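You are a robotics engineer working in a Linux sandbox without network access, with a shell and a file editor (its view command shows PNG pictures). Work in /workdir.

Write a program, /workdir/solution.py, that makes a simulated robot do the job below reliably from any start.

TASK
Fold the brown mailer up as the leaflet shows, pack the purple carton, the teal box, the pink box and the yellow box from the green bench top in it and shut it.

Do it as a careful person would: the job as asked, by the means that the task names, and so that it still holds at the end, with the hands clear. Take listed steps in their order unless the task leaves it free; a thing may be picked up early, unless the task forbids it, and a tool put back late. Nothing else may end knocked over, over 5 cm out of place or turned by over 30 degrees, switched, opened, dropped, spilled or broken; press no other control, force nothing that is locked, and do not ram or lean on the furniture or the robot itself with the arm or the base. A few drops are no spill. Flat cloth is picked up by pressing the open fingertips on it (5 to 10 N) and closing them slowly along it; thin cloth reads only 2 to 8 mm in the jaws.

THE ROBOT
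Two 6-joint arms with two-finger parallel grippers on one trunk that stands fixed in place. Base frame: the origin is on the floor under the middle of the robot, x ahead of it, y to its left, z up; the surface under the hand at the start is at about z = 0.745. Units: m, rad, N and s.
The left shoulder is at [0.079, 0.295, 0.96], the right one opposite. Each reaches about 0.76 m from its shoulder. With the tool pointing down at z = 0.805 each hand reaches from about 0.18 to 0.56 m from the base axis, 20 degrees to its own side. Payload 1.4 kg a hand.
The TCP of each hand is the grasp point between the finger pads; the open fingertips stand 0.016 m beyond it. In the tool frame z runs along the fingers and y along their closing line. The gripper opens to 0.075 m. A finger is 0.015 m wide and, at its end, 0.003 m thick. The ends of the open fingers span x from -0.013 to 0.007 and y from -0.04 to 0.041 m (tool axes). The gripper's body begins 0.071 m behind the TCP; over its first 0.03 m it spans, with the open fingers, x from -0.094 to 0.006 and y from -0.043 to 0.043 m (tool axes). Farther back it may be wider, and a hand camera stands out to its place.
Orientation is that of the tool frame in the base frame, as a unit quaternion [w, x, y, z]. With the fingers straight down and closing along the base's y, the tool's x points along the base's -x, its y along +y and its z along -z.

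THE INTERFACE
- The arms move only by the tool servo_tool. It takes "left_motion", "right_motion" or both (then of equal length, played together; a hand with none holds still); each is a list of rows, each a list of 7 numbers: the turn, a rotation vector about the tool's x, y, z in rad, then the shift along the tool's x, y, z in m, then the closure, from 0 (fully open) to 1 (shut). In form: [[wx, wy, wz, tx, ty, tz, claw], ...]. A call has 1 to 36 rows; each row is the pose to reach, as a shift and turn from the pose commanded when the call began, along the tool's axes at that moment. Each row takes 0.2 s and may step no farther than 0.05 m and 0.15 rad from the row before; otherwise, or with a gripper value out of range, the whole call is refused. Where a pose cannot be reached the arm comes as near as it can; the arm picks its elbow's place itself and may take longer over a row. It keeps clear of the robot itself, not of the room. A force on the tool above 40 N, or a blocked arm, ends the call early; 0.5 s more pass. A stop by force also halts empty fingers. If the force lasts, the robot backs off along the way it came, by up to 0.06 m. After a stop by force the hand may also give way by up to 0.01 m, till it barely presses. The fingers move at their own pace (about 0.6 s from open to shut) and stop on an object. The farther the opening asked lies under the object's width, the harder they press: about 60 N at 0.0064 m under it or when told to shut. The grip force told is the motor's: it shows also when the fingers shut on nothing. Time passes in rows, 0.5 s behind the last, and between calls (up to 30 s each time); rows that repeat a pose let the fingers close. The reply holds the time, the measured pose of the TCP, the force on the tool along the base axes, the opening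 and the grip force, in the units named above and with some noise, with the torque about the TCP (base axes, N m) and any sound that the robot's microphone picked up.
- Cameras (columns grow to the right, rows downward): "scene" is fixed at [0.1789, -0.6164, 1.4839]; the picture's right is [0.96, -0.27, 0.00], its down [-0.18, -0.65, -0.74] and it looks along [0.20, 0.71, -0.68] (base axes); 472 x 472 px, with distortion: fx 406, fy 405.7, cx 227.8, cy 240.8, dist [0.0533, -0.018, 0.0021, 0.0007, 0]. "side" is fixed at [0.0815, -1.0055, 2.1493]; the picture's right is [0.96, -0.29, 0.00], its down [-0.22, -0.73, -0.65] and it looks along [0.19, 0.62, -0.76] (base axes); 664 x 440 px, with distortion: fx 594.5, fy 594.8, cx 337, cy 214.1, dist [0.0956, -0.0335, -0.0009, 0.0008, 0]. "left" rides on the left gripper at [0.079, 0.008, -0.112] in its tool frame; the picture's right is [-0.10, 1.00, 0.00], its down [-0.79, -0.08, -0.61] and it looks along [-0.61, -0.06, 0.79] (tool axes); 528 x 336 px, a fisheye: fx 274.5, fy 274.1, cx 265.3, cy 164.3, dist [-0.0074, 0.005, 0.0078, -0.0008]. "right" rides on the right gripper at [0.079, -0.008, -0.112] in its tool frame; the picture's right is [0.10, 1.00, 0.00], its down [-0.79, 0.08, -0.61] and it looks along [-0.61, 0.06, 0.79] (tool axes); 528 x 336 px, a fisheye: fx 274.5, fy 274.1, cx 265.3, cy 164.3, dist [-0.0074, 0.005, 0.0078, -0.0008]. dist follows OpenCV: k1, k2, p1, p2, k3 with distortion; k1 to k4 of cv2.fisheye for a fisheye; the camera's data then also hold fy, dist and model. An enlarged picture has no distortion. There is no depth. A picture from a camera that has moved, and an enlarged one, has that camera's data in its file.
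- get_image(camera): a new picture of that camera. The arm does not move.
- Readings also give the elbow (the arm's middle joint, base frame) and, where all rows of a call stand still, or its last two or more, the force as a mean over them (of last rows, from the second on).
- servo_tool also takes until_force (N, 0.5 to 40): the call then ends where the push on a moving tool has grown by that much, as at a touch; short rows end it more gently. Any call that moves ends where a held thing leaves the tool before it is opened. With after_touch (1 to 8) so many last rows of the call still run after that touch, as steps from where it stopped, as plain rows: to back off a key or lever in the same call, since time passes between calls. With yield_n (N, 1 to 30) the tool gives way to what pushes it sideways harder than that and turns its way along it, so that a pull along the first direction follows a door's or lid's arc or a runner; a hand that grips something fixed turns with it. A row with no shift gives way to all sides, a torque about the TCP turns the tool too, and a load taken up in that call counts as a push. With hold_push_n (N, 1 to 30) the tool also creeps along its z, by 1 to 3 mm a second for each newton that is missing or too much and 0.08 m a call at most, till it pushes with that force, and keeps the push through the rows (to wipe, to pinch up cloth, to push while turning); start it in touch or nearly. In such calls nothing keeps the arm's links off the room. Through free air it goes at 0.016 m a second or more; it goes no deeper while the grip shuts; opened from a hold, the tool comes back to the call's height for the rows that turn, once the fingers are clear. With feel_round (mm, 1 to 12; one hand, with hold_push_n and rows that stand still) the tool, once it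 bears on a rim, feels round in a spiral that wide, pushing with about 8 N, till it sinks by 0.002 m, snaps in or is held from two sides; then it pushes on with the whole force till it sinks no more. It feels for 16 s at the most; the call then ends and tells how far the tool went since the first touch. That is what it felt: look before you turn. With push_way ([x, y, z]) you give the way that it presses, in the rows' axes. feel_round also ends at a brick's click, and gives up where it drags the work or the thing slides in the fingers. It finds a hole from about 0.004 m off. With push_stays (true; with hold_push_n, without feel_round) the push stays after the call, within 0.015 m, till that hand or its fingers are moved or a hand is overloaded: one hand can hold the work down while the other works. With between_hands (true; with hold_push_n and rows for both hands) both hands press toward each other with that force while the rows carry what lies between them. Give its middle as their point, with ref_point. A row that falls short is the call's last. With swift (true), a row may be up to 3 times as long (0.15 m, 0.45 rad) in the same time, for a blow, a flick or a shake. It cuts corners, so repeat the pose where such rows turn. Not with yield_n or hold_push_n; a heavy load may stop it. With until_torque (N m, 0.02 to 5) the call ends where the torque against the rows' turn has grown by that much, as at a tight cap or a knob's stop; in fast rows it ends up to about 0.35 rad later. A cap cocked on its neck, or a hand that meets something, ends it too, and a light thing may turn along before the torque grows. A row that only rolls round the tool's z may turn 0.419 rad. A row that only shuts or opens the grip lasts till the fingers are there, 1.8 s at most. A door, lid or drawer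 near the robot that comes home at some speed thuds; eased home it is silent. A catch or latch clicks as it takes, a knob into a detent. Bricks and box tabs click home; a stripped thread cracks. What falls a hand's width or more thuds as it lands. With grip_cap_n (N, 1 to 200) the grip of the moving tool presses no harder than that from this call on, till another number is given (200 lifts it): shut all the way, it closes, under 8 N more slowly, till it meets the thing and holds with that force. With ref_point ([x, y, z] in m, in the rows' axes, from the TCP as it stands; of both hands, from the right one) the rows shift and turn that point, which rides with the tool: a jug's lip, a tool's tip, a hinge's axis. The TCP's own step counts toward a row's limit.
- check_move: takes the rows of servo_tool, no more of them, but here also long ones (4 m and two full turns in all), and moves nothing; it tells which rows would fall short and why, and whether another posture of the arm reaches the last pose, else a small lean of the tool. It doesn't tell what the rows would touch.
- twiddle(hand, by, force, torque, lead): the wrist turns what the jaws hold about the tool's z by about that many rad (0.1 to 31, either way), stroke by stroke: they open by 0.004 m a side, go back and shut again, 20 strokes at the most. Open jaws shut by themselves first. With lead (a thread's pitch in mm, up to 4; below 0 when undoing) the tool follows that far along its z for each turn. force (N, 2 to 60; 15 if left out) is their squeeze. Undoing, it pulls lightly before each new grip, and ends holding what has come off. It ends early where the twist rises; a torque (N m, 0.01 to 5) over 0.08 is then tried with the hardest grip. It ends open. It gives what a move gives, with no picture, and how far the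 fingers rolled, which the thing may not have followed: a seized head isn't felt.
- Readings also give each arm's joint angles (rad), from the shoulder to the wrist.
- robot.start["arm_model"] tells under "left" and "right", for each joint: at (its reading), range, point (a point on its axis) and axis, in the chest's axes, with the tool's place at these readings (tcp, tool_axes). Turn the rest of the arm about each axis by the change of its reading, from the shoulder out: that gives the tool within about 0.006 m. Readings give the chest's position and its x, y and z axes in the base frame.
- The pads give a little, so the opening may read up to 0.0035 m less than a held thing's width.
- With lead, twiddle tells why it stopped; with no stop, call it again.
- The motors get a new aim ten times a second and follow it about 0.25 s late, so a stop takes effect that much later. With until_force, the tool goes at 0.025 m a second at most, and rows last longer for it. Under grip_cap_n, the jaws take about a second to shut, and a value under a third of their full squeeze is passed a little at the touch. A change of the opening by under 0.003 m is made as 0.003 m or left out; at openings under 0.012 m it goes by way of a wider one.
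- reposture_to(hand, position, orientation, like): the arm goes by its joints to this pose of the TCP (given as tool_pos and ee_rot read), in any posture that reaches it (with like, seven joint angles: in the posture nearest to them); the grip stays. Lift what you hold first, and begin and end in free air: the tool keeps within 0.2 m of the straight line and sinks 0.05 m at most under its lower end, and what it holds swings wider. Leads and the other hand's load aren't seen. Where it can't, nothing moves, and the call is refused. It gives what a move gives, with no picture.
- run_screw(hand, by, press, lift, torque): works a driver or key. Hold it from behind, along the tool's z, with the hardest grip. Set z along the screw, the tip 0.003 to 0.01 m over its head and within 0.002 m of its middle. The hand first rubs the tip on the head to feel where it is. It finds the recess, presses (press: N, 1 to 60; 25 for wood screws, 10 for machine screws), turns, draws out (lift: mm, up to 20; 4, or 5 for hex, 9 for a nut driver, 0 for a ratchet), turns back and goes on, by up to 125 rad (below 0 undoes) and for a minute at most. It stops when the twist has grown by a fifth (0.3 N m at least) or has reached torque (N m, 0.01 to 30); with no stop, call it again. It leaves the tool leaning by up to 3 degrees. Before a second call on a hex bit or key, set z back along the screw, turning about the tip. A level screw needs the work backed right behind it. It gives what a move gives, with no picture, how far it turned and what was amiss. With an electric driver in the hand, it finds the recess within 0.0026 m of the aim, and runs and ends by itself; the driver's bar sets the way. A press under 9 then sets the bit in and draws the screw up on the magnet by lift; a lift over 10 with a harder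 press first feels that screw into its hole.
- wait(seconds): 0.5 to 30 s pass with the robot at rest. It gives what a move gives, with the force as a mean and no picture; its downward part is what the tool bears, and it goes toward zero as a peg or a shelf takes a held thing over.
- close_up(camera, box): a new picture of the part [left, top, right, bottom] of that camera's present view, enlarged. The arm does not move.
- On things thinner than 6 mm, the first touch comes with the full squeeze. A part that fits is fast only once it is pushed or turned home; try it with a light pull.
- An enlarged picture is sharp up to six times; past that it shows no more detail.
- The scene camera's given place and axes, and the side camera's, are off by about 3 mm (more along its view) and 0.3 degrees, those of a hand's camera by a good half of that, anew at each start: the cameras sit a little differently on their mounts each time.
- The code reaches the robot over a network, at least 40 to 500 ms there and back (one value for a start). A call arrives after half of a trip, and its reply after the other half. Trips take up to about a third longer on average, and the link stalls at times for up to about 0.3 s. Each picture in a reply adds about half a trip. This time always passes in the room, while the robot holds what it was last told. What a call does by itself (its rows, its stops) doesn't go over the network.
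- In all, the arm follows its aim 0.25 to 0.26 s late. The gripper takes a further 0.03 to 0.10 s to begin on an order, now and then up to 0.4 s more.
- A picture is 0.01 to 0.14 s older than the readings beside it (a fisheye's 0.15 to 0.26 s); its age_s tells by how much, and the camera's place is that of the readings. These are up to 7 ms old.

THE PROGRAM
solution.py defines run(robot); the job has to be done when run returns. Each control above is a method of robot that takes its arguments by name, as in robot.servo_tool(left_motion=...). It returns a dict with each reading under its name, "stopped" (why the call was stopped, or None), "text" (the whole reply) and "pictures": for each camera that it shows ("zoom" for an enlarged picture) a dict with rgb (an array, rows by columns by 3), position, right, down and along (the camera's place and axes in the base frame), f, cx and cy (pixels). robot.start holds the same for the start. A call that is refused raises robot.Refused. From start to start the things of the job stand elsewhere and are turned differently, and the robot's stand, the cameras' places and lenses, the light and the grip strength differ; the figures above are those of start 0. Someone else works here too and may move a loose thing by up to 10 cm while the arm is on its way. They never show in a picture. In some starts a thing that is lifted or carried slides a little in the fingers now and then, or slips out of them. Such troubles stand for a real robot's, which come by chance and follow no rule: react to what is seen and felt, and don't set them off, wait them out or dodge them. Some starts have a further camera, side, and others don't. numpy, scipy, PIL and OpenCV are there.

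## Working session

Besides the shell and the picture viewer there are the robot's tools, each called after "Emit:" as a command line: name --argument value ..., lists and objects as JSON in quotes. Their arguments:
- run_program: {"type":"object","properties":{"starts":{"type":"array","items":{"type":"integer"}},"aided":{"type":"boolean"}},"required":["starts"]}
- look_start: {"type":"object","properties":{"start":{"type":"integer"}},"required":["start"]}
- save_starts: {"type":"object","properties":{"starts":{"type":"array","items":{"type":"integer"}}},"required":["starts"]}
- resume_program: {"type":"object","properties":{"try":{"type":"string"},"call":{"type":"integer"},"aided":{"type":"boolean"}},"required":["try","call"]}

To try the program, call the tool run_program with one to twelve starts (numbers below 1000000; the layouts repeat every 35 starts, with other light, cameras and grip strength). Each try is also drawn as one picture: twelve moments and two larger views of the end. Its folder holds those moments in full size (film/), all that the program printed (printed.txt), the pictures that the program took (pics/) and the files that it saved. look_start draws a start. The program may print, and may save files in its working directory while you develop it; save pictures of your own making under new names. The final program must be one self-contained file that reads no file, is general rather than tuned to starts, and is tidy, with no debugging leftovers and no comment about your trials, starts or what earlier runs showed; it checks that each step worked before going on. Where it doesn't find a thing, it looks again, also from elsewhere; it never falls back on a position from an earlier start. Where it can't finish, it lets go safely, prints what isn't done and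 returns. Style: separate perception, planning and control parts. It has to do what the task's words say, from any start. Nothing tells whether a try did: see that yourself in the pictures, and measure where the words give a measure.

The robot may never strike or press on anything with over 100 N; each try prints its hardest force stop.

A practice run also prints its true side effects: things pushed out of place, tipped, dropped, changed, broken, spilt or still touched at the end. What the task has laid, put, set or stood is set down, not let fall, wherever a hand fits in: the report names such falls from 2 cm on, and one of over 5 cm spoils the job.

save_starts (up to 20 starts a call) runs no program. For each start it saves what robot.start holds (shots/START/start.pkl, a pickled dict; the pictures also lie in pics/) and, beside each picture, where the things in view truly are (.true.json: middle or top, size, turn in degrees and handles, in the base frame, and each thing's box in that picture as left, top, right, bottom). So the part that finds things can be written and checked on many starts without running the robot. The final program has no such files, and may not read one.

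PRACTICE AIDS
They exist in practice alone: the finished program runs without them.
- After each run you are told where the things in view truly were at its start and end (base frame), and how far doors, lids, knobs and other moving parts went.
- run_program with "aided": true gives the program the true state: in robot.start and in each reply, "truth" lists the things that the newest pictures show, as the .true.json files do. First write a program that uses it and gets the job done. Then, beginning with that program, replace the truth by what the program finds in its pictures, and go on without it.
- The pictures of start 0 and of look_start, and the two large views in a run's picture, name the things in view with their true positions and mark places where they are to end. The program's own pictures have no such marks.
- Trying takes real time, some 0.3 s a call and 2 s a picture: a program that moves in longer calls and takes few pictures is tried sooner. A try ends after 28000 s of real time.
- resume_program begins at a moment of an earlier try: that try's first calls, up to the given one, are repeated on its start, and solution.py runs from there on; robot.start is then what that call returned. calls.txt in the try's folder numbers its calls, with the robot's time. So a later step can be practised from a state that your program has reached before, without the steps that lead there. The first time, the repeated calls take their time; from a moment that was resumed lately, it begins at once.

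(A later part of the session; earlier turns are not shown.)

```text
truly, parts that move: brown mailer left back ear turns from 90 (shut) to 0 (open) degrees: 0 at the start, -3.1 to 148.3 on the way, 89.5 at the end; brown mailer left outer wall turns from 90 (shut) to 0 (open) degrees: -0 at the start, -0 to 90.4 on the way, 89.6 at the end; brown mailer left wall top turns from 90 (shut) to 0 (open) degrees: 0 at the start, -0.1 to 98.7 on the way, 85.6 at the end; brown mailer left inner wall turns from 90 (shut) to 0 (open) degrees: 0 at the start, -0.1 to 111 on the way, 93.8 at the end; brown mailer right outer wall turns from 90 (shut) to 0 (open) degrees: -0 at the start, -0 to 92 on the way, 89.7 at the end; brown mailer back wall turns from 90 (shut) to 0 (open) degrees: -0 at the start, -1.6 to 138.3 on the way, 91.1 at the end; brown mailer right wall top turns from 90 (shut) to 0 (open) degrees: 0 at the start, 0 to 80.3 on the way, 78.3 at the end; brown mailer right front ear turns from 90 (shut) to 0 (open) degrees: -0 at the start, -4.5 to 162.8 on the way, 89.5 at the end

start 91: the program ran to its end; ended at 1118 s after 595 calls; force stops 0; side effects: none; picture: runs/086_start91/film.png
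truly, at the start (base frame, m): brown mailer middle [0.319, -0.107, 0.746], turned -91.0 degrees; purple carton middle [0.205, -0.401, 0.759], turned -131.0 degrees; brown mailer inside top [0.323, -0.108, 0.748], turned -91.0 degrees; teal box middle [0.469, -0.407, 0.753], turned -118.0 degrees; pink box middle [0.418, 0.184, 0.753], turned -13.0 degrees; yellow box middle [0.531, 0.131, 0.753], turned 114.0 degrees; brown mailer right outer wall middle [0.317, -0.24, 0.746], turned to -0.0 degrees (shut 90.0, open 0.0); brown mailer right wall top middle [0.316, -0.277, 0.746], turned to 0.0 degrees (shut 90.0, open 0.0); brown mailer left front ear middle [0.23, 0.016, 0.746], turned to -0.0 degrees (shut 90.0, open 0.0); brown mailer left outer wall middle [0.322, 0.025, 0.746], turned to -0.0 degrees (shut 90.0, open 0.0); brown mailer right inner wall middle [0.315, -0.314, 0.746], turned to 0.0 degrees (shut 90.0, open 0.0); brown mailer left wall top middle [0.323, 0.062, 0.746], turned to 0.0 degrees (shut 90.0, open 0.0); brown mailer right front ear middle [0.225, -0.227, 0.746], turned to -0.0 degrees (shut 90.0, open 0.0); brown mailer right back ear middle [0.409, -0.231, 0.746], turned to 0.0 degrees (shut 90.0, open 0.0); brown mailer left inner wall middle [0.323, 0.099, 0.746], turned to 0.0 degrees (shut 90.0, open 0.0); brown mailer front wall middle [0.227, -0.106, 0.746], turned to 0.0 degrees (shut 90.0, open 0.0)
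truly, at the end (base frame, m): brown mailer middle [0.407, 0.006, 0.746], turned -88.0 degrees; purple carton middle [0.45, 0.013, 0.762], turned -178.0 degrees; brown mailer inside top [0.411, 0.006, 0.748], turned -88.0 degrees; teal box middle [0.387, 0.004, 0.756], turned -89.0 degrees; pink box middle [0.39, 0.048, 0.756], turned 91.0 degrees; yellow box middle [0.396, -0.038, 0.756], turned 89.0 degrees; brown mailer right wall top middle [0.41, -0.089, 0.815], turned to 77.0 degrees (shut 90.0, open 0.0); brown mailer left wall top middle [0.404, 0.101, 0.815], turned to 80.6 degrees (shut 90.0, open 0.0); brown mailer right front ear middle [0.377, -0.09, 0.779], turned to 89.5 degrees (shut 90.0, open 0.0); brown mailer right outer wall middle [0.411, -0.093, 0.781], turned to 89.7 degrees (shut 90.0, open 0.0); brown mailer right lid wing middle [0.411, -0.075, 0.787], turned to 103.1 degrees (shut 90.0, open 0.0); brown mailer right inner wall middle [0.41, -0.085, 0.783], turned to 102.3 degrees (shut 90.0, open 0.0); brown mailer left front ear middle [0.371, 0.1, 0.779], turned to 89.5 degrees (shut 90.0, open 0.0); brown mailer left outer wall middle [0.404, 0.104, 0.781], turned to 89.7 degrees (shut 90.0, open 0.0); brown mailer left inner wall middle [0.404, 0.097, 0.782], turned to 98.7 degrees (shut 90.0, open 0.0); brown mailer left lid wing middle [0.406, 0.087, 0.788], turned to 103.2 degrees (shut 90.0, open 0.0)
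truly, parts that move: brown mailer right outer wall turns from 90 (shut) to 0 (open) degrees: -0 at the start, -0 to 91.5 on the way, 89.7 at the end; brown mailer right wall top turns from 90 (shut) to 0 (open) degrees: 0 at the start, 0 to 80.4 on the way, 77 at the end; brown mailer left front ear turns from 90 (shut) to 0 (open) degrees: -0 at the start, -8.8 to 155.9 on the way, 89.5 at the end; brown mailer left outer wall turns from 90 (shut) to 0 (open) degrees: -0 at the start, -0.2 to 90.3 on the way, 89.7 at the end; brown mailer right inner wall turns from 90 (shut) to 0 (open) degrees: 0 at the start, 0 to 111.4 on the way, 102.3 at the end; brown mailer left wall top turns from 90 (shut) to 0 (open) degrees: 0 at the start, 0 to 99.4 on the way, 80.6 at the end; brown mailer right front ear turns from 90 (shut) to 0 (open) degrees: -0 at the start, -8.8 to 161.6 on the way, 89.5 at the end; brown mailer right back ear turns from 90 (shut) to 0 (open) degrees: 0 at the start, -1.1 to 151.4 on the way, 89.6 at the end
Trying again: the yellow box is not in the jaws.

start 95: the program ran to its end; ended at 1094 s after 619 calls; force stops 0; side effects: none; picture: runs/086_start95/film.png
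truly, at the start (base frame, m): brown mailer middle [0.355, 0.199, 0.746], turned -163.0 degrees; purple carton middle [0.537, -0.166, 0.759], turned -20.0 degrees; brown mailer inside top [0.356, 0.196, 0.748], turned -163.0 degrees; teal box middle [0.204, -0.155, 0.753], turned 143.0 degrees; pink box middle [0.234, 0.367, 0.753], turned -16.0 degrees; yellow box middle [0.338, 0.476, 0.753], turned 75.0 degrees; brown mailer right lid wing middle [0.301, -0.01, 0.746], turned to 0.0 degrees (shut 90.0, open 0.0); brown mailer front wall middle [0.328, 0.288, 0.746], turned to 0.0 degrees (shut 90.0, open 0.0); brown mailer right back ear middle [0.266, 0.076, 0.746], turned to 0.0 degrees (shut 90.0, open 0.0); brown mailer right front ear middle [0.212, 0.252, 0.746], turned to -0.0 degrees (shut 90.0, open 0.0); brown mailer lid middle [0.409, 0.023, 0.746], turned to -0.0 degrees (shut 90.0, open 0.0); brown mailer back wall middle [0.382, 0.11, 0.746], turned to -0.0 degrees (shut 90.0, open 0.0); brown mailer left front ear middle [0.444, 0.322, 0.746], turned to -0.0 degrees (shut 90.0, open 0.0); brown mailer right outer wall middle [0.228, 0.161, 0.746], turned to -0.0 degrees (shut 90.0, open 0.0); brown mailer right wall top middle [0.193, 0.15, 0.746], turned to -0.0 degrees (shut 90.0, open 0.0); brown mailer tuck flap middle [0.434, -0.061, 0.746], turned to -0.0 degrees (shut 90.0, open 0.0)
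truly, at the end (base frame, m): brown mailer middle [0.395, 0.009, 0.746], turned -90.0 degrees; purple carton middle [0.435, 0.012, 0.762], turned 177.0 degrees; brown mailer inside top [0.399, 0.009, 0.748], turned -90.0 degrees; teal box middle [0.376, 0.011, 0.756], turned 92.0 degrees; pink box middle [0.382, 0.054, 0.756], turned -87.0 degrees; yellow box middle [0.383, -0.033, 0.756], turned 87.0 degrees; brown mailer right wall top middle [0.395, -0.086, 0.815], turned to 78.9 degrees (shut 90.0, open 0.0); brown mailer left wall top middle [0.394, 0.105, 0.815], turned to 82.5 degrees (shut 90.0, open 0.0); brown mailer right front ear middle [0.362, -0.086, 0.78], turned to 89.5 degrees (shut 90.0, open 0.0); brown mailer right outer wall middle [0.395, -0.089, 0.781], turned to 89.7 degrees (shut 90.0, open 0.0); brown mailer right lid wing middle [0.396, -0.072, 0.787], turned to 103.2 degrees (shut 90.0, open 0.0); brown mailer right inner wall middle [0.395, -0.082, 0.782], turned to 100.4 degrees (shut 90.0, open 0.0); brown mailer left front ear middle [0.361, 0.104, 0.78], turned to 89.5 degrees (shut 90.0, open 0.0); brown mailer left outer wall middle [0.394, 0.108, 0.781], turned to 89.6 degrees (shut 90.0, open 0.0); brown mailer left inner wall middle [0.394, 0.101, 0.782], turned to 96.9 degrees (shut 90.0, open 0.0); brown mailer left lid wing middle [0.395, 0.091, 0.788], turned to 103.2 degrees (shut 90.0, open 0.0)
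truly, parts that move: brown mailer right lid wing turns from 90 (shut) to 0 (open) degrees: 0 at the start, -0.9 to 172 on the way, 103.2 at the end; brown mailer front wall turns from 90 (shut) to 0 (open) degrees: 0 at the start, 0 to 138.6 on the way, 89.3 at the end; brown mailer right back ear turns from 90 (shut) to 0 (open) degrees: 0 at the start, -1.1 to 156 on the way, 89.5 at the end; brown mailer right front ear turns from 90 (shut) to 0 (open) degrees: -0 at the start, -7.6 to 159.8 on the way, 89.5 at the end; brown mailer lid turns from 90 (shut) to 0 (open) degrees: -0 at the start, -3.5 to 91.2 on the way, 91.2 at the end; brown mailer back wall turns from 90 (shut) to 0 (open) degrees: -0 at the start, -1.4 to 137.3 on the way, 91.1 at the end; brown mailer left front ear turns from 90 (shut) to 0 (open) degrees: -0 at the start, -7.6 to 159.6 on the way, 89.5 at the end; brown mailer right outer wall turns from 90 (shut) to 0 (open) degrees: -0 at the start, -0 to 91.7 on the way, 89.7 at the end

start 89: the program ran to its end; ended at 1110 s after 633 calls; force stops 0; side effects: none; picture: runs/086_start89/film.png
truly, at the start (base frame, m): brown mailer middle [0.434, -0.046, 0.746], turned -60.0 degrees; purple carton middle [0.734, -0.324, 0.759], turned -156.0 degrees; brown mailer inside top [0.438, -0.044, 0.748], turned -60.0 degrees; teal box middle [0.646, -0.239, 0.753], turned -98.0 degrees; pink box middle [0.555, 0.272, 0.753], turned -33.0 degrees; yellow box middle [0.373, 0.295, 0.753], turned 22.0 degrees; brown mailer right front ear middle [0.415, -0.197, 0.746], turned to -0.0 degrees (shut 90.0, open 0.0); brown mailer front wall middle [0.354, -0.092, 0.746], turned to 0.0 degrees (shut 90.0, open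 0.0); brown mailer right outer wall middle [0.5, -0.161, 0.746], turned to -0.0 degrees (shut 90.0, open 0.0); brown mailer right wall top middle [0.519, -0.193, 0.746], turned to 0.0 degrees (shut 90.0, open 0.0); brown mailer left inner wall middle [0.332, 0.133, 0.746], turned to 0.0 degrees (shut 90.0, open 0.0); brown mailer left front ear middle [0.294, 0.014, 0.746], turned to -0.0 degrees (shut 90.0, open 0.0); brown mailer left wall top middle [0.35, 0.102, 0.746], turned to 0.0 degrees (shut 90.0, open 0.0); brown mailer right inner wall middle [0.537, -0.225, 0.746], turned to 0.0 degrees (shut 90.0, open 0.0); brown mailer left outer wall middle [0.368, 0.069, 0.746], turned to -0.0 degrees (shut 90.0, open 0.0); brown mailer right back ear middle [0.574, -0.105, 0.746], turned to 0.0 degrees (shut 90.0, open 0.0)
truly, at the end (base frame, m): brown mailer middle [0.414, 0.006, 0.746], turned -89.0 degrees; purple carton middle [0.456, 0.005, 0.762], turned -180.0 degrees; brown mailer inside top [0.418, 0.006, 0.748], turned -89.0 degrees; teal box middle [0.394, 0.004, 0.756], turned -89.0 degrees; pink box middle [0.397, 0.049, 0.756], turned -87.0 degrees; yellow box middle [0.401, -0.038, 0.756], turned 87.0 degrees; brown mailer right wall top middle [0.415, -0.09, 0.815], turned to 76.9 degrees (shut 90.0, open 0.0); brown mailer left wall top middle [0.413, 0.101, 0.815], turned to 81.5 degrees (shut 90.0, open 0.0); brown mailer right front ear middle [0.382, -0.09, 0.779], turned to 89.5 degrees (shut 90.0, open 0.0); brown mailer left front ear middle [0.38, 0.1, 0.779], turned to 89.5 degrees (shut 90.0, open 0.0); brown mailer right outer wall middle [0.415, -0.093, 0.781], turned to 89.7 degrees (shut 90.0, open 0.0); brown mailer right lid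 wing middle [0.416, -0.076, 0.787], turned to 103.1 degrees (shut 90.0, open 0.0); brown mailer right inner wall middle [0.415, -0.086, 0.783], turned to 102.3 degrees (shut 90.0, open 0.0); brown mailer left outer wall middle [0.413, 0.104, 0.781], turned to 89.7 degrees (shut 90.0, open 0.0); brown mailer left inner wall middle [0.414, 0.097, 0.782], turned to 97.9 degrees (shut 90.0, open 0.0); brown mailer left lid wing middle [0.415, 0.087, 0.788], turned to 103.2 degrees (shut 90.0, open 0.0)
truly, parts that move: brown mailer right front ear turns from 90 (shut) to 0 (open) degrees: -0 at the start, -3.1 to 158.5 on the way, 89.5 at the end; brown mailer front wall turns from 90 (shut) to 0 (open) degrees: 0 at the start, 0 to 136.1 on the way, 89.3 at the end; brown mailer right outer wall turns from 90 (shut) to 0 (open) degrees: -0 at the start, -0 to 91.6 on the way, 89.7 at the end; brown mailer right wall top turns from 90 (shut) to 0 (open) degrees: 0 at the start, 0 to 81.4 on the way, 76.9 at the end; brown mailer left inner wall turns from 90 (shut) to 0 (open) degrees: 0 at the start, 0 to 109.6 on the way, 97.9 at the end; brown mailer left front ear turns from 90 (shut) to 0 (open) degrees: -0 at the start, -3.1 to 159.7 on the way, 89.5 at the end; brown mailer left wall top turns from 90 (shut) to 0 (open) degrees: 0 at the start, -0.1 to 98.6 on the way, 81.5 at the end; brown mailer right inner wall turns from 90 (shut) to 0 (open) degrees: 0 at the start, 0 to 112 on the way, 102.3 at the end
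Trying again: the teal box is not in the jaws.
Trying again: stopped in row 10 (right hand): the arm was blocked; the commanded pose is now the measured one.
Trying again: stopped in row 10 (right hand): the arm was blocked; the commanded pose is now the measured one.
Trying again: stopped in row 10 (right hand): the arm was blocked (hand on something outside); the commanded pose is now the measured one.

start 45: the program ran to its end; ended at 1190 s after 561 calls; force stops 0; side effects: none; picture: runs/086_start45/film.png
truly, at the start (base frame, m): brown mailer middle [0.375, -0.067, 0.746], turned -76.0 degrees; purple carton middle [0.349, -0.347, 0.759], turned 96.0 degrees; brown mailer inside top [0.379, -0.066, 0.748], turned -76.0 degrees; teal box middle [0.545, -0.215, 0.753], turned 125.0 degrees; pink box middle [0.679, 0.334, 0.753], turned -72.0 degrees; yellow box middle [0.427, 0.31, 0.753], turned 38.0 degrees; brown mailer left wall top middle [0.333, 0.098, 0.746], turned to 0.0 degrees (shut 90.0, open 0.0); brown mailer left outer wall middle [0.343, 0.062, 0.746], turned to -0.0 degrees (shut 90.0, open 0.0); brown mailer left inner wall middle [0.324, 0.133, 0.746], turned to 0.0 degrees (shut 90.0, open 0.0); brown mailer left front ear middle [0.257, 0.028, 0.746], turned to -0.0 degrees (shut 90.0, open 0.0); brown mailer left back ear middle [0.434, 0.073, 0.746], turned to 0.0 degrees (shut 90.0, open 0.0); brown mailer front wall middle [0.286, -0.09, 0.746], turned to 0.0 degrees (shut 90.0, open 0.0); brown mailer right front ear middle [0.317, -0.207, 0.746], turned to -0.0 degrees (shut 90.0, open 0.0); brown mailer right outer wall middle [0.408, -0.195, 0.746], turned to -0.0 degrees (shut 90.0, open 0.0);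 brown mailer right wall top middle [0.417, -0.231, 0.746], turned to 0.0 degrees (shut 90.0, open 0.0); brown mailer back wall middle [0.466, -0.044, 0.746], turned to -0.0 degrees (shut 90.0, open 0.0)
truly, at the end (base frame, m): brown mailer middle [0.404, -0.001, 0.746], turned -87.0 degrees; purple carton middle [0.446, 0.003, 0.762], turned 3.0 degrees; brown mailer inside top [0.408, -0.001, 0.748], turned -87.0 degrees; teal box middle [0.388, -0.004, 0.756], turned 93.0 degrees; pink box middle [0.387, 0.039, 0.756], turned -87.0 degrees; yellow box middle [0.389, -0.045, 0.756], turned 91.0 degrees; brown mailer right wall top middle [0.408, -0.096, 0.815], turned to 77.9 degrees (shut 90.0, open 0.0); brown mailer left wall top middle [0.399, 0.094, 0.815], turned to 84.4 degrees (shut 90.0, open 0.0); brown mailer right front ear middle [0.375, -0.098, 0.78], turned to 89.5 degrees (shut 90.0, open 0.0); brown mailer right outer wall middle [0.408, -0.1, 0.781], turned to 89.7 degrees (shut 90.0, open 0.0); brown mailer right lid wing middle [0.409, -0.083, 0.787], turned to 103.1 degrees (shut 90.0, open 0.0); brown mailer right inner wall middle [0.408, -0.093, 0.782], turned to 101.3 degrees (shut 90.0, open 0.0); brown mailer left front ear middle [0.366, 0.092, 0.78], turned to 89.5 degrees (shut 90.0, open 0.0); brown mailer left outer wall middle [0.399, 0.097, 0.781], turned to 89.6 degrees (shut 90.0, open 0.0); brown mailer left inner wall middle [0.399, 0.09, 0.782], turned to 94.9 degrees (shut 90.0, open 0.0); brown mailer left lid wing middle [0.401, 0.08, 0.788], turned to 103.2 degrees (shut 90.0, open 0.0)
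truly, parts that move: brown mailer left wall top turns from 90 (shut) to 0 (open) degrees: 0 at the start, 0 to 98.8 on the way, 84.4 at the end; brown mailer left outer wall turns from 90 (shut) to 0 (open) degrees: -0 at the start, -0 to 90.4 on the way, 89.6 at the end; brown mailer left inner wall turns from 90 (shut) to 0 (open) degrees: 0 at the start, 0 to 109 on the way, 94.9 at the end; brown mailer left front ear turns from 90 (shut) to 0 (open) degrees: -0 at the start, -7.5 to 157.9 on the way, 89.5 at the end; brown mailer left back ear turns from 90 (shut) to 0 (open) degrees: 0 at the start, -2.4 to 151.7 on the way, 89.5 at the end; brown mailer front wall turns from 90 (shut) to 0 (open) degrees: 0 at the start, 0 to 138.6 on the way, 89.2 at the end; brown mailer right front ear turns from 90 (shut) to 0 (open) degrees: -0 at the start, -7.5 to 157.7 on the way, 89.5 at the end; brown mailer right outer wall turns from 90 (shut) to 0 (open) degrees: -0 at the start, -0 to 91.4 on the way, 89.7 at the end

start 46: the program ran to its end; ended at 1051 s after 567 calls; force stops 0; side effects: none; picture: runs/086_start46/film.png
truly, at the start (base frame, m): brown mailer middle [0.421, 0.134, 0.746], turned -107.0 degrees; purple carton middle [0.555, -0.12, 0.759], turned -80.0 degrees; brown mailer inside top [0.424, 0.133, 0.748], turned -107.0 degrees; teal box middle [0.658, -0.122, 0.753], turned 33.0 degrees; pink box middle [0.668, 0.313, 0.753], turned 33.0 degrees; yellow box middle [0.394, 0.433, 0.753], turned 161.0 degrees; brown mailer left front ear middle [0.368, 0.277, 0.746], turned to -0.0 degrees (shut 90.0, open 0.0); brown mailer front wall middle [0.332, 0.161, 0.746], turned to 0.0 degrees (shut 90.0, open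 0.0); brown mailer left outer wall middle [0.459, 0.261, 0.746], turned to -0.0 degrees (shut 90.0, open 0.0); brown mailer left wall top middle [0.47, 0.297, 0.746], turned to 0.0 degrees (shut 90.0, open 0.0); brown mailer left inner wall middle [0.481, 0.332, 0.746], turned to 0.0 degrees (shut 90.0, open 0.0); brown mailer right front ear middle [0.298, 0.045, 0.746], turned to -0.0 degrees (shut 90.0, open 0.0); brown mailer left back ear middle [0.544, 0.224, 0.746], turned to 0.0 degrees (shut 90.0, open 0.0); brown mailer back wall middle [0.51, 0.107, 0.746], turned to -0.0 degrees (shut 90.0, open 0.0); brown mailer right outer wall middle [0.382, 0.008, 0.746], turned to -0.0 degrees (shut 90.0, open 0.0); brown mailer right wall top middle [0.371, -0.028, 0.746], turned to 0.0 degrees (shut 90.0, open 0.0)
truly, at the end (base frame, m): brown mailer middle [0.41, -0.003, 0.746], turned -88.0 degrees; purple carton middle [0.453, 0.008, 0.762], turned -178.0 degrees; brown mailer inside top [0.414, -0.003, 0.748], turned -88.0 degrees; teal box middle [0.389, -0.002, 0.756], turned 90.0 degrees; pink box middle [0.39, 0.041, 0.756], turned -90.0 degrees; yellow box middle [0.399, -0.046, 0.756], turned 87.0 degrees; brown mailer right wall top middle [0.414, -0.098, 0.815], turned to 77.7 degrees (shut 90.0, open 0.0); brown mailer left wall top middle [0.407, 0.092, 0.815], turned to 86.8 degrees (shut 90.0, open 0.0); brown mailer right front ear middle [0.381, -0.099, 0.78], turned to 89.5 degrees (shut 90.0, open 0.0); brown mailer left front ear middle [0.374, 0.091, 0.78], turned to 89.5 degrees (shut 90.0, open 0.0); brown mailer right outer wall middle [0.414, -0.101, 0.781], turned to 89.7 degrees (shut 90.0, open 0.0); brown mailer right lid wing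 middle [0.415, -0.084, 0.787], turned to 103.1 degrees (shut 90.0, open 0.0); brown mailer right inner wall middle [0.414, -0.094, 0.782], turned to 101.6 degrees (shut 90.0, open 0.0); brown mailer left outer wall middle [0.407, 0.096, 0.781], turned to 89.6 degrees (shut 90.0, open 0.0); brown mailer left inner wall middle [0.407, 0.089, 0.781], turned to 92.6 degrees (shut 90.0, open 0.0); brown mailer left lid wing middle [0.408, 0.078, 0.788], turned to 103.2 degrees (shut 90.0, open 0.0)
truly, parts that move: brown mailer left front ear turns from 90 (shut) to 0 (open) degrees: -0 at the start, -7.3 to 160.2 on the way, 89.5 at the end; brown mailer front wall turns from 90 (shut) to 0 (open) degrees: 0 at the start, 0 to 138.5 on the way, 89.2 at the end; brown mailer left outer wall turns from 90 (shut) to 0 (open) degrees: -0 at the start, -0 to 90.4 on the way, 89.6 at the end; brown mailer left wall top turns from 90 (shut) to 0 (open) degrees: 0 at the start, 0 to 99.4 on the way, 86.8 at the end; brown mailer left inner wall turns from 90 (shut) to 0 (open) degrees: 0 at the start, -0.1 to 108.7 on the way, 92.6 at the end; brown mailer right front ear turns from 90 (shut) to 0 (open) degrees: -0 at the start, -7.3 to 159.9 on the way, 89.5 at the end; brown mailer left back ear turns from 90 (shut) to 0 (open) degrees: 0 at the start, -3.2 to 147.5 on the way, 89.5 at the end; brown mailer back wall turns from 90 (shut) to 0 (open) degrees: -0 at the start, -1.8 to 138.6 on the way, 91.1 at the end

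start 47: the program ran to its end; ended at 1125 s after 576 calls; force stops 0; side effects: none; picture: runs/086_start47/film.png
truly, at the start (base frame, m): brown mailer middle [0.435, 0.003, 0.746], turned -92.0 degrees; purple carton middle [0.36, -0.319, 0.759], turned -9.0 degrees; brown mailer inside top [0.439, 0.002, 0.748], turned -92.0 degrees; teal box middle [0.658, -0.287, 0.753], turned 16.0 degrees; pink box middle [0.552, 0.29, 0.753], turned -17.0 degrees; yellow box middle [0.43, 0.32, 0.753], turned -109.0 degrees; brown mailer right front ear middle [0.34, -0.116, 0.746], turned to -0.0 degrees (shut 90.0, open 0.0); brown mailer front wall middle [0.343, 0.006, 0.746], turned to 0.0 degrees (shut 90.0, open 0.0); brown mailer right outer wall middle [0.431, -0.13, 0.746], turned to -0.0 degrees (shut 90.0, open 0.0); brown mailer right wall top middle [0.429, -0.167, 0.746], turned to 0.0 degrees (shut 90.0, open 0.0); brown mailer right inner wall middle [0.428, -0.204, 0.746], turned to 0.0 degrees (shut 90.0, open 0.0); brown mailer left front ear middle [0.348, 0.127, 0.746], turned to -0.0 degrees (shut 90.0, open 0.0); brown mailer right back ear middle [0.523, -0.122, 0.746], turned to 0.0 degrees (shut 90.0, open 0.0); brown mailer back wall middle [0.528, -0.001, 0.746], turned to -0.0 degrees (shut 90.0, open 0.0); brown mailer left outer wall middle [0.44, 0.135, 0.746], turned to -0.0 degrees (shut 90.0, open 0.0); brown mailer left wall top middle [0.441, 0.172, 0.746], turned to 0.0 degrees (shut 90.0, open 0.0)
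truly, at the end (base frame, m): brown mailer middle [0.405, 0.005, 0.746], turned -89.0 degrees; purple carton middle [0.448, 0.009, 0.762], turned 1.0 degrees; brown mailer inside top [0.409, 0.005, 0.748], turned -89.0 degrees; teal box middle [0.391, 0.004, 0.756], turned 92.0 degrees; pink box middle [0.391, 0.047, 0.756], turned 92.0 degrees; yellow box middle [0.397, -0.038, 0.756], turned -94.0 degrees; brown mailer right wall top middle [0.408, -0.09, 0.815], turned to 77.1 degrees (shut 90.0, open 0.0); brown mailer left wall top middle [0.403, 0.1, 0.815], turned to 82.9 degrees (shut 90.0, open 0.0); brown mailer right front ear middle [0.375, -0.091, 0.779], turned to 89.5 degrees (shut 90.0, open 0.0); brown mailer right outer wall middle [0.408, -0.094, 0.781], turned to 89.7 degrees (shut 90.0, open 0.0); brown mailer right lid wing middle [0.408, -0.076, 0.787], turned to 103.1 degrees (shut 90.0, open 0.0); brown mailer right inner wall middle [0.408, -0.087, 0.783], turned to 102.1 degrees (shut 90.0, open 0.0); brown mailer left front ear middle [0.37, 0.099, 0.779], turned to 89.5 degrees (shut 90.0, open 0.0); brown mailer left outer wall middle [0.403, 0.103, 0.781], turned to 89.6 degrees (shut 90.0, open 0.0); brown mailer left inner wall middle [0.403, 0.096, 0.782], turned to 96.4 degrees (shut 90.0, open 0.0); brown mailer left lid wing middle [0.404, 0.086, 0.788], turned to 103.2 degrees (shut 90.0, open 0.0)
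truly, parts that move: brown mailer right front ear turns from 90 (shut) to 0 (open) degrees: -0 at the start, -5.9 to 162.1 on the way, 89.5 at the end; brown mailer front wall turns from 90 (shut) to 0 (open) degrees: 0 at the start, 0 to 137.8 on the way, 89.3 at the end; brown mailer right outer wall turns from 90 (shut) to 0 (open) degrees: -0 at the start, -0 to 91.3 on the way, 89.7 at the end; brown mailer right wall top turns from 90 (shut) to 0 (open) degrees: 0 at the start, 0 to 80.5 on the way, 77.1 at the end; brown mailer right inner wall turns from 90 (shut) to 0 (open) degrees: 0 at the start, 0 to 111.1 on the way, 102.1 at the end; brown mailer left front ear turns from 90 (shut) to 0 (open) degrees: -0 at the start, -5.9 to 154.3 on the way, 89.5 at the end; brown mailer right back ear turns from 90 (shut) to 0 (open) degrees: 0 at the start, -1.1 to 145.4 on the way, 89.6 at the end; brown mailer back wall turns from 90 (shut) to 0 (open) degrees: -0 at the start, -0.4 to 137.2 on the way, 91.1 at the end

start 48: the program ran to its end; ended at 1039 s after 549 calls; force stops 1, the hardest at 40 N; side effects: none; picture: runs/086_start48/film.png
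truly, at the start (base frame, m): brown mailer middle [0.358, 0.012, 0.746], turned -88.0 degrees; purple carton middle [0.248, -0.214, 0.759], turned -167.0 degrees; brown mailer inside top [0.362, 0.012, 0.748], turned -88.0 degrees; teal box middle [0.576, -0.26, 0.753], turned 118.0 degrees; pink box middle [0.549, 0.268, 0.753], turned 174.0 degrees; yellow box middle [0.283, 0.4, 0.753], turned -53.0 degrees; brown mailer left wall top middle [0.354, 0.182, 0.746], turned to 0.0 degrees (shut 90.0, open 0.0); brown mailer left inner wall middle [0.353, 0.218, 0.746], turned to 0.0 degrees (shut 90.0, open 0.0); brown mailer left outer wall middle [0.355, 0.144, 0.746], turned to -0.0 degrees (shut 90.0, open 0.0); brown mailer left front ear middle [0.263, 0.131, 0.746], turned to -0.0 degrees (shut 90.0, open 0.0); brown mailer right front ear middle [0.27, -0.112, 0.746], turned to -0.0 degrees (shut 90.0, open 0.0); brown mailer right outer wall middle [0.362, -0.121, 0.746], turned to -0.0 degrees (shut 90.0, open 0.0); brown mailer left back ear middle [0.447, 0.135, 0.746], turned to 0.0 degrees (shut 90.0, open 0.0); brown mailer right wall top middle [0.363, -0.158, 0.746], turned to 0.0 degrees (shut 90.0, open 0.0); brown mailer right inner wall middle [0.364, -0.195, 0.746], turned to 0.0 degrees (shut 90.0, open 0.0); brown mailer front wall middle [0.266, 0.009, 0.746], turned to 0.0 degrees (shut 90.0, open 0.0)
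truly, at the end (base frame, m): brown mailer middle [0.417, 0.005, 0.746], turned -88.0 degrees; purple carton middle [0.46, 0.011, 0.762], turned 2.0 degrees; brown mailer inside top [0.421, 0.006, 0.748], turned -88.0 degrees; teal box middle [0.396, 0.003, 0.756], turned 90.0 degrees; pink box middle [0.4, 0.046, 0.756], turned -91.0 degrees; yellow box middle [0.403, -0.04, 0.756], turned -92.0 degrees; brown mailer right wall top middle [0.42, -0.09, 0.815], turned to 78.7 degrees (shut 90.0, open 0.0); brown mailer left wall top middle [0.414, 0.101, 0.815], turned to 81.2 degrees (shut 90.0, open 0.0); brown mailer right front ear middle [0.387, -0.091, 0.779], turned to 89.5 degrees (shut 90.0, open 0.0); brown mailer left front ear middle [0.381, 0.099, 0.779], turned to 89.5 degrees (shut 90.0, open 0.0); brown mailer right outer wall middle [0.42, -0.093, 0.781], turned to 89.7 degrees (shut 90.0, open 0.0); brown mailer right lid wing middle [0.421, -0.076, 0.787], turned to 103.1 degrees (shut 90.0, open 0.0); brown mailer right inner wall middle [0.42, -0.086, 0.782], turned to 100.6 degrees (shut 90.0, open 0.0); brown mailer left outer wall middle [0.414, 0.104, 0.781], turned to 89.7 degrees (shut 90.0, open 0.0); brown mailer left inner wall middle [0.414, 0.097, 0.782], turned to 98.2 degrees (shut 90.0, open 0.0); brown mailer left lid wing middle [0.415, 0.087, 0.788], turned to 103.2 degrees (shut 90.0, open 0.0)
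truly, parts that move: brown mailer left wall top turns from 90 (shut) to 0 (open) degrees: 0 at the start, 0 to 98.8 on the way, 81.2 at the end; brown mailer left inner wall turns from 90 (shut) to 0 (open) degrees: 0 at the start, 0 to 110.7 on the way, 98.2 at the end; brown mailer left outer wall turns from 90 (shut) to 0 (open) degrees: -0 at the start, -0 to 90.3 on the way, 89.7 at the end; brown mailer left front ear turns from 90 (shut) to 0 (open) degrees: -0 at the start, -6.3 to 167.3 on the way, 89.5 at the end; brown mailer right front ear turns from 90 (shut) to 0 (open) degrees: -0 at the start, -6.3 to 161.7 on the way, 89.5 at the end; brown mailer right outer wall turns from 90 (shut) to 0 (open) degrees: -0 at the start, -0 to 91.5 on the way, 89.7 at the end; brown mailer left back ear turns from 90 (shut) to 0 (open) degrees: 0 at the start, -2.6 to 143.4 on the way, 89.5 at the end; brown mailer right wall top turns from 90 (shut) to 0 (open) degrees: 0 at the start, 0 to 81.3 on the way, 78.7 at the end

start 50: the program ran to its end; ended at 1162 s after 586 calls; force stops 1, the hardest at 40 N; side effects: none; picture: runs/086_start50/film.png
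truly, at the start (base frame, m): brown mailer middle [0.439, -0.038, 0.746], turned -71.0 degrees; purple carton middle [0.456, -0.337, 0.759], turned 129.0 degrees; brown mailer inside top [0.443, -0.037, 0.748], turned -71.0 degrees; teal box middle [0.633, -0.226, 0.753], turned 147.0 degrees; pink box middle [0.568, 0.259, 0.753], turned 179.0 degrees; yellow box middle [0.545, 0.339, 0.753], turned 110.0 degrees; brown mailer right front ear middle [0.392, -0.182, 0.746], turned to -0.0 degrees (shut 90.0, open 0.0); brown mailer front wall middle [0.352, -0.068, 0.746], turned to 0.0 degrees (shut 90.0, open 0.0); brown mailer right outer wall middle [0.482, -0.163, 0.746], turned to -0.0 degrees (shut 90.0, open 0.0); brown mailer right wall top middle [0.494, -0.199, 0.746], turned to 0.0 degrees (shut 90.0, open 0.0); brown mailer right inner wall middle [0.506, -0.233, 0.746], turned to 0.0 degrees (shut 90.0, open 0.0); brown mailer right back ear middle [0.565, -0.123, 0.746], turned to 0.0 degrees (shut 90.0, open 0.0); brown mailer left front ear middle [0.313, 0.047, 0.746], turned to -0.0 degrees (shut 90.0, open 0.0); brown mailer back wall middle [0.527, -0.008, 0.746], turned to -0.0 degrees (shut 90.0, open 0.0); brown mailer left outer wall middle [0.396, 0.087, 0.746], turned to -0.0 degrees (shut 90.0, open 0.0); brown mailer left wall top middle [0.384, 0.123, 0.746], turned to 0.0 degrees (shut 90.0, open 0.0)
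truly, at the end (base frame, m): brown mailer middle [0.421, 0.008, 0.746], turned -87.0 degrees; purple carton middle [0.462, 0.011, 0.762], turned 1.0 degrees; brown mailer inside top [0.425, 0.009, 0.748], turned -87.0 degrees; teal box middle [0.404, 0.009, 0.756], turned 90.0 degrees; pink box middle [0.403, 0.053, 0.756], turned -90.0 degrees; yellow box middle [0.406, -0.034, 0.756], turned 91.0 degrees; brown mailer right wall top middle [0.426, -0.087, 0.815], turned to 78.2 degrees (shut 90.0, open 0.0); brown mailer left wall top middle [0.417, 0.104, 0.815], turned to 85.9 degrees (shut 90.0, open 0.0); brown mailer right front ear middle [0.393, -0.088, 0.78], turned to 89.6 degrees (shut 90.0, open 0.0); brown mailer left front ear middle [0.384, 0.102, 0.78], turned to 89.5 degrees (shut 90.0, open 0.0); brown mailer right outer wall middle [0.426, -0.09, 0.781], turned to 89.7 degrees (shut 90.0, open 0.0); brown mailer right inner wall middle [0.425, -0.083, 0.782], turned to 101.1 degrees (shut 90.0, open 0.0); brown mailer right lid wing middle [0.426, -0.073, 0.787], turned to 103.1 degrees (shut 90.0, open 0.0); brown mailer left outer wall middle [0.416, 0.107, 0.781], turned to 89.6 degrees (shut 90.0, open 0.0); brown mailer left inner wall middle [0.417, 0.1, 0.782], turned to 93.5 degrees (shut 90.0, open 0.0); brown mailer left lid wing middle [0.418, 0.09, 0.788], turned to 103.2 degrees (shut 90.0, open 0.0)
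truly, parts that move: brown mailer right front ear turns from 90 (shut) to 0 (open) degrees: -0 at the start, -5.5 to 162.7 on the way, 89.6 at the end; brown mailer front wall turns from 90 (shut) to 0 (open) degrees: 0 at the start, 0 to 137.6 on the way, 89.3 at the end; brown mailer right outer wall turns from 90 (shut) to 0 (open) degrees: -0 at the start, -0 to 91.7 on the way, 89.7 at the end; brown mailer right wall top turns from 90 (shut) to 0 (open) degrees: 0 at the start, -0.1 to 81 on the way, 78.2 at the end; brown mailer right inner wall turns from 90 (shut) to 0 (open) degrees: 0 at the start, 0 to 107 on the way, 101.1 at the end; brown mailer right back ear turns from 90 (shut) to 0 (open) degrees: 0 at the start, -1 to 152.1 on the way, 89.5 at the end; brown mailer left front ear turns from 90 (shut) to 0 (open) degrees: -0 at the start, -5.5 to 160.6 on the way, 89.5 at the end; brown mailer back wall turns from 90 (shut) to 0 (open) degrees: -0 at the start, -2.5 to 137.7 on the way, 91.1 at the end

start 51: the program ran to its end; ended at 926 s after 542 calls; force stops 0; side effects: none; picture: runs/086_start51/film.png
truly, at the start (base frame, m): brown mailer middle [0.32, 0.119, 0.746], turned -87.0 degrees; purple carton middle [0.361, -0.211, 0.759], turned -17.0 degrees; brown mailer inside top [0.324, 0.119, 0.748], turned -87.0 degrees; teal box middle [0.437, -0.138, 0.753], turned 0.0 degrees; pink box middle [0.456, 0.396, 0.753], turned 3.0 degrees; yellow box middle [0.358, 0.476, 0.753], turned -116.0 degrees; brown mailer right front ear middle [0.235, -0.008, 0.746], turned to -0.0 degrees (shut 90.0, open 0.0); brown mailer right outer wall middle [0.327, -0.014, 0.746], turned to -0.0 degrees (shut 90.0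, open 0.0); brown mailer right wall top middle [0.329, -0.051, 0.746], turned to 0.0 degrees (shut 90.0, open 0.0); brown mailer right inner wall middle [0.331, -0.088, 0.746], turned to 0.0 degrees (shut 90.0, open 0.0); brown mailer right back ear middle [0.418, 0.003, 0.746], turned to 0.0 degrees (shut 90.0, open 0.0); brown mailer front wall middle [0.227, 0.113, 0.746], turned to 0.0 degrees (shut 90.0, open 0.0); brown mailer left wall top middle [0.31, 0.288, 0.746], turned to 0.0 degrees (shut 90.0, open 0.0); brown mailer left outer wall middle [0.312, 0.251, 0.746], turned to -0.0 degrees (shut 90.0, open 0.0); brown mailer left inner wall middle [0.308, 0.325, 0.746], turned to 0.0 degrees (shut 90.0, open 0.0); brown mailer left front ear middle [0.221, 0.234, 0.746], turned to -0.0 degrees (shut 90.0, open 0.0)
truly, at the end (base frame, m): brown mailer middle [0.407, -0.012, 0.746], turned -89.0 degrees; purple carton middle [0.303, 0.435, 0.759], turned -60.0 degrees; brown mailer inside top [0.411, -0.012, 0.748], turned -89.0 degrees; teal box middle [0.535, 0.435, 0.753], turned 104.0 degrees; pink box middle [0.457, 0.433, 0.753], turned 105.0 degrees; yellow box middle [0.386, 0.464, 0.753], turned -76.0 degrees; brown mailer left inner wall middle [0.403, 0.195, 0.748], turned to -0.0 degrees (shut 90.0, open 0.0); brown mailer left wall top middle [0.404, 0.158, 0.747], turned to 0.5 degrees (shut 90.0, open 0.0); brown mailer right wall top middle [0.409, -0.153, 0.804], turned to 29.0 degrees (shut 90.0, open 0.0); brown mailer left lid wing middle [0.487, 0.102, 0.87], turned to -0.4 degrees (shut 90.0, open 0.0); brown mailer right inner wall middle [0.408, -0.123, 0.821], turned to 73.1 degrees (shut 90.0, open 0.0); brown mailer left front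 ear middle [0.368, 0.083, 0.782], turned to 88.5 degrees (shut 90.0, open 0.0); brown mailer left outer wall middle [0.405, 0.121, 0.747], turned to 0.6 degrees (shut 90.0, open 0.0); brown mailer right outer wall middle [0.409, -0.131, 0.773], turned to 51.9 degrees (shut 90.0, open 0.0); brown mailer right front ear middle [0.371, -0.108, 0.782], turned to 89.0 degrees (shut 90.0, open 0.0); brown mailer left back ear middle [0.444, 0.085, 0.783], turned to 87.5 degrees (shut 90.0, open 0.0)
truly, parts that move: brown mailer right front ear turns from 90 (shut) to 0 (open) degrees: -0 at the start, -8.3 to 159.7 on the way, 89 at the end; brown mailer right outer wall turns from 90 (shut) to 0 (open) degrees: -0 at the start, -0 to 91.8 on the way, 51.9 at the end; brown mailer right wall top turns from 90 (shut) to 0 (open) degrees: 0 at the start, -1.2 to 73.8 on the way, 29 at the end; brown mailer right inner wall turns from 90 (shut) to 0 (open) degrees: 0 at the start, 0 to 122.9 on the way, 73.1 at the end; brown mailer right back ear turns from 90 (shut) to 0 (open) degrees: 0 at the start, -1 to 152.7 on the way, 89.6 at the end; brown mailer front wall turns from 90 (shut) to 0 (open) degrees: 0 at the start, 0 to 139 on the way, 82.4 at the end; brown mailer left wall top turns from 90 (shut) to 0 (open) degrees: 0 at the start, 0 to 0.9 on the way, 0.5 at the end; brown mailer left outer wall turns from 90 (shut) to 0 (open) degrees: -0 at the start, -0 to 4.7 on the way, 0.6 at the end
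Trying again: the right side wall has not clicked home.
Trying again: the right side wall has not clicked home.
Trying again: the right side wall has not clicked home.
Trying again: the right side wall has not clicked home.
Stopped in roll the side walls in: the right side wall is not locked
```

```bash
cd /workdir; ls runs | tail -15; wc -l src/*.py; grep -E '!!|== ' runs/086_start51/log.txt; grep -E '!!|== ' runs/086_start89/log.txt
```

```text
085_start54
085_start56
085_start60
086_start41
086_start43
086_start45
086_start46
086_start47
086_start48
086_start50
086_start51
086_start62
086_start89
086_start91
086_start95
   135 src/1_geometry.py
   276 src/2_models.py
   303 src/3_perception.py
   461 src/4_planning.py
   242 src/5_control.py
   802 src/6_job.py
   167 src/hook.py
  2386 total
#0 0s == STEP find the mailer and the boxes | M(320 119 1 -87 0) pu(361 -211 14 -17 0) te(437 -138 8 0 0) pi(456 396 8 3 0) ye(358 476 8 -116 0)
#74 77s == STEP clear the boxes out of the way | 
#144 215s == STEP raise the front wall | 
#218 337s == STEP raise the back wall | 
#239 398s == STEP fold the ears in | 
#297 536s == STEP roll the side walls in | 
#362 649s !! PRINT Trying again: the right side wall has not clicked home.
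#373 661s LOOK roll_sides d(0.0 0.7 0.1) Router=51/51 f=85/83 b=79/80 Rtop=2/39 Rinner=112/68 mis 0.004 0.6s !! OFF
#388 688s !! stopped in row 3 (right hand): the held thing left the tool; the commanded pose is now the measured one
#418 733s !! PRINT Trying again: the right side wall has not clicked home.
#428 744s LOOK roll_sides d(-1.0 -0.6 -0.7) Router=51/52 f=86/83 b=79/80 Rtop=1/33 Rinner=104/72 mis 0.003 0.6s !! OFF
#443 771s !! stopped in row 3 (right hand): the held thing left the tool; the commanded pose is now the measured one
#473 818s !! PRINT Trying again: the right side wall has not clicked home.
#483 829s LOOK roll_sides d(0.8 -0.1 -0.8) Router=52/52 f=86/82 b=79/80 Rtop=4/32 Rinner=102/73 mis 0.003 0.6s !! OFF
#498 856s !! stopped in row 4 (right hand): the held thing left the tool; the commanded pose is now the measured one
#528 907s !! PRINT Trying again: the right side wall has not clicked home.
#539 919s LOOK roll_sides d(0.9 0.3 -0.4) Router=51/52 f=85/82 b=79/80 Rtop=42/29 Rinner=62/73 mis 0.005 0.8s !! OFF
#539 919s !! PRINT Stopped in roll the side walls in: the right side wall is not locked
#0 0s == STEP find the mailer and the boxes | M(434 -46 1 -60 0) pu(734 -324 14 -156 0) te(646 -239 8 -98 0) pi(555 272 8 -33 0) ye(373 295 8 22 0)
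#75 79s == STEP clear the boxes out of the way | 
#108 134s JAWS teal True seen (74 26 -6) true (68 24 -5) !! MOVED
#109 136s !! PRINT Trying again: the teal box is not in the jaws.
#118 156s !! stopped in row 10 (right hand): the arm was blocked; the commanded pose is now the measured one
#120 157s !! failed draw_nearer stopped in row 10 (right hand): the arm was blocked; the commanded pose is now the measured one
#120 157s !! PRINT Trying again: stopped in row 10 (right hand): the arm was blocked; the commanded pose is now the measured one.
#157 239s !! stopped in row 10 (right hand): the arm was blocked; the commanded pose is now the measured one
#159 241s !! failed draw_nearer stopped in row 10 (right hand): the arm was blocked; the commanded pose is now the measured one
#159 241s !! PRINT Trying again: stopped in row 10 (right hand): the arm was blocked; the commanded pose is now the measured one.
#165 256s !! stopped in row 10 (right hand): the arm was blocked (hand on something outside); the commanded pose is now the measured one
#167 257s !! failed draw_nearer stopped in row 10 (right hand): the arm was blocked (hand on something outside); the commanded pose is now the measured one
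#167 257s !! PRINT Trying again: stopped in row 10 (right hand): the arm was blocked (hand on something outside); the commanded pose is now the measured one.
#177 284s BOX purple False   !! OFF
#208 338s == STEP raise the front wall | 
#262 435s == STEP raise the back wall | 
#283 498s == STEP fold the ears in | 
#339 634s == STEP roll the side walls in | 
#442 804s == STEP pack the boxes | 
#574 1009s == STEP fold the lid's flaps and shut it | 
#633 1109s == END  {'Rfe': 90, 'f': 89, 'Router': 90, 'Rtop': 77, 'Linner': 98, 'Lfe': 90, 'Ltop': 82, 'Rinner': 102, 'Louter': 90, 'Rbe': 90, 'Lbe': 90, 'Lwing': 103, 'lid': 91, 'b': 91, 'tuck': 88, 'Rwing': 103}
```

```bash
cd /workdir; grep -n "^def \|^class \|^    def " src/6_job.py
```

```text
5:class Job:
8:    def __init__(self, robot):
16:    def steps(self):
28:    def move(self, **arguments):
32:    def aim(self, hand):
36:    def tip(self, hand):
40:    def until(self, done, action, trouble, tries=3, unsure=None):
55:    def let_go(self):
68:    def look(self, hands, unsure=None):
90:    def grasp(self, hand, target, opening, widths, lead=70):
99:    def shut(self, hand, widths):
104:    def release(self, hand, opening=30, lead=70):
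109:    def bring(self, hand, hold, place, weight):
115:    def push_over(self, hand, target_at, stages, holder):
130:    def survey(self):
146:    def calibrate(self):
172:    def calibrate_fixed_cameras(self):
186:    def ground_at(self, point):
192:    def locate(self, box, views, near=None):
199:    def find(self, box):
211:    def others(self, box):
214:    def travel(self, hand, target):
221:    def draw_nearer(self, hand, box):
231:    def hover(self, hand, box, grasp):
242:    def has_moved(self, hand, box):
250:    def pick(self, hand, box, grasp, squared, width):
264:    def touch_down(self, hand, target):
272:    def leave_box(self, hand, room):
277:    def transfer(self, hand, box, places):
302:    def park(self, box, reserved=()):
319:    def clear_bench(self):
334:    def slide_blank(self):
356:    def raise_front_wall(self):
372:    def lift_front_edge(self):
390:    def push_front_wall(self):
416:    def raise_back_wall(self):
425:    def turn_back_wall(self):
451:    def fold_ears(self):
468:    def hold_front_wall(self, hand, place):
476:    def fold_ear(self, hand, wall):
488:    def roll_sides(self):
513:    def crease_right_side(self):
526:    def hold_back_ear(self, back):
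536:    def hold_wall(self, hand, place):
545:    def get_under(self, hand, hold):
554:    def roll_side(self, hand, hold, last_hold):
572:    def lock_side(self, hand, last_hold):
596:    def squeeze_side(self, hand):
609:    def pack(self):
619:    def pack_box(self, box):
644:    def lower_in(self, box, goal):
661:    def nudge(self, start, end):
672:    def shut_lid(self):
687:    def fold_wings(self):
710:    def pinch_wings(self, hands, lid):
726:    def put_tuck_in(self):
736:    def fold_tuck(self):
757:    def guide_tuck(self):
780:    def press_lid(self, force):
789:def run(robot):
```

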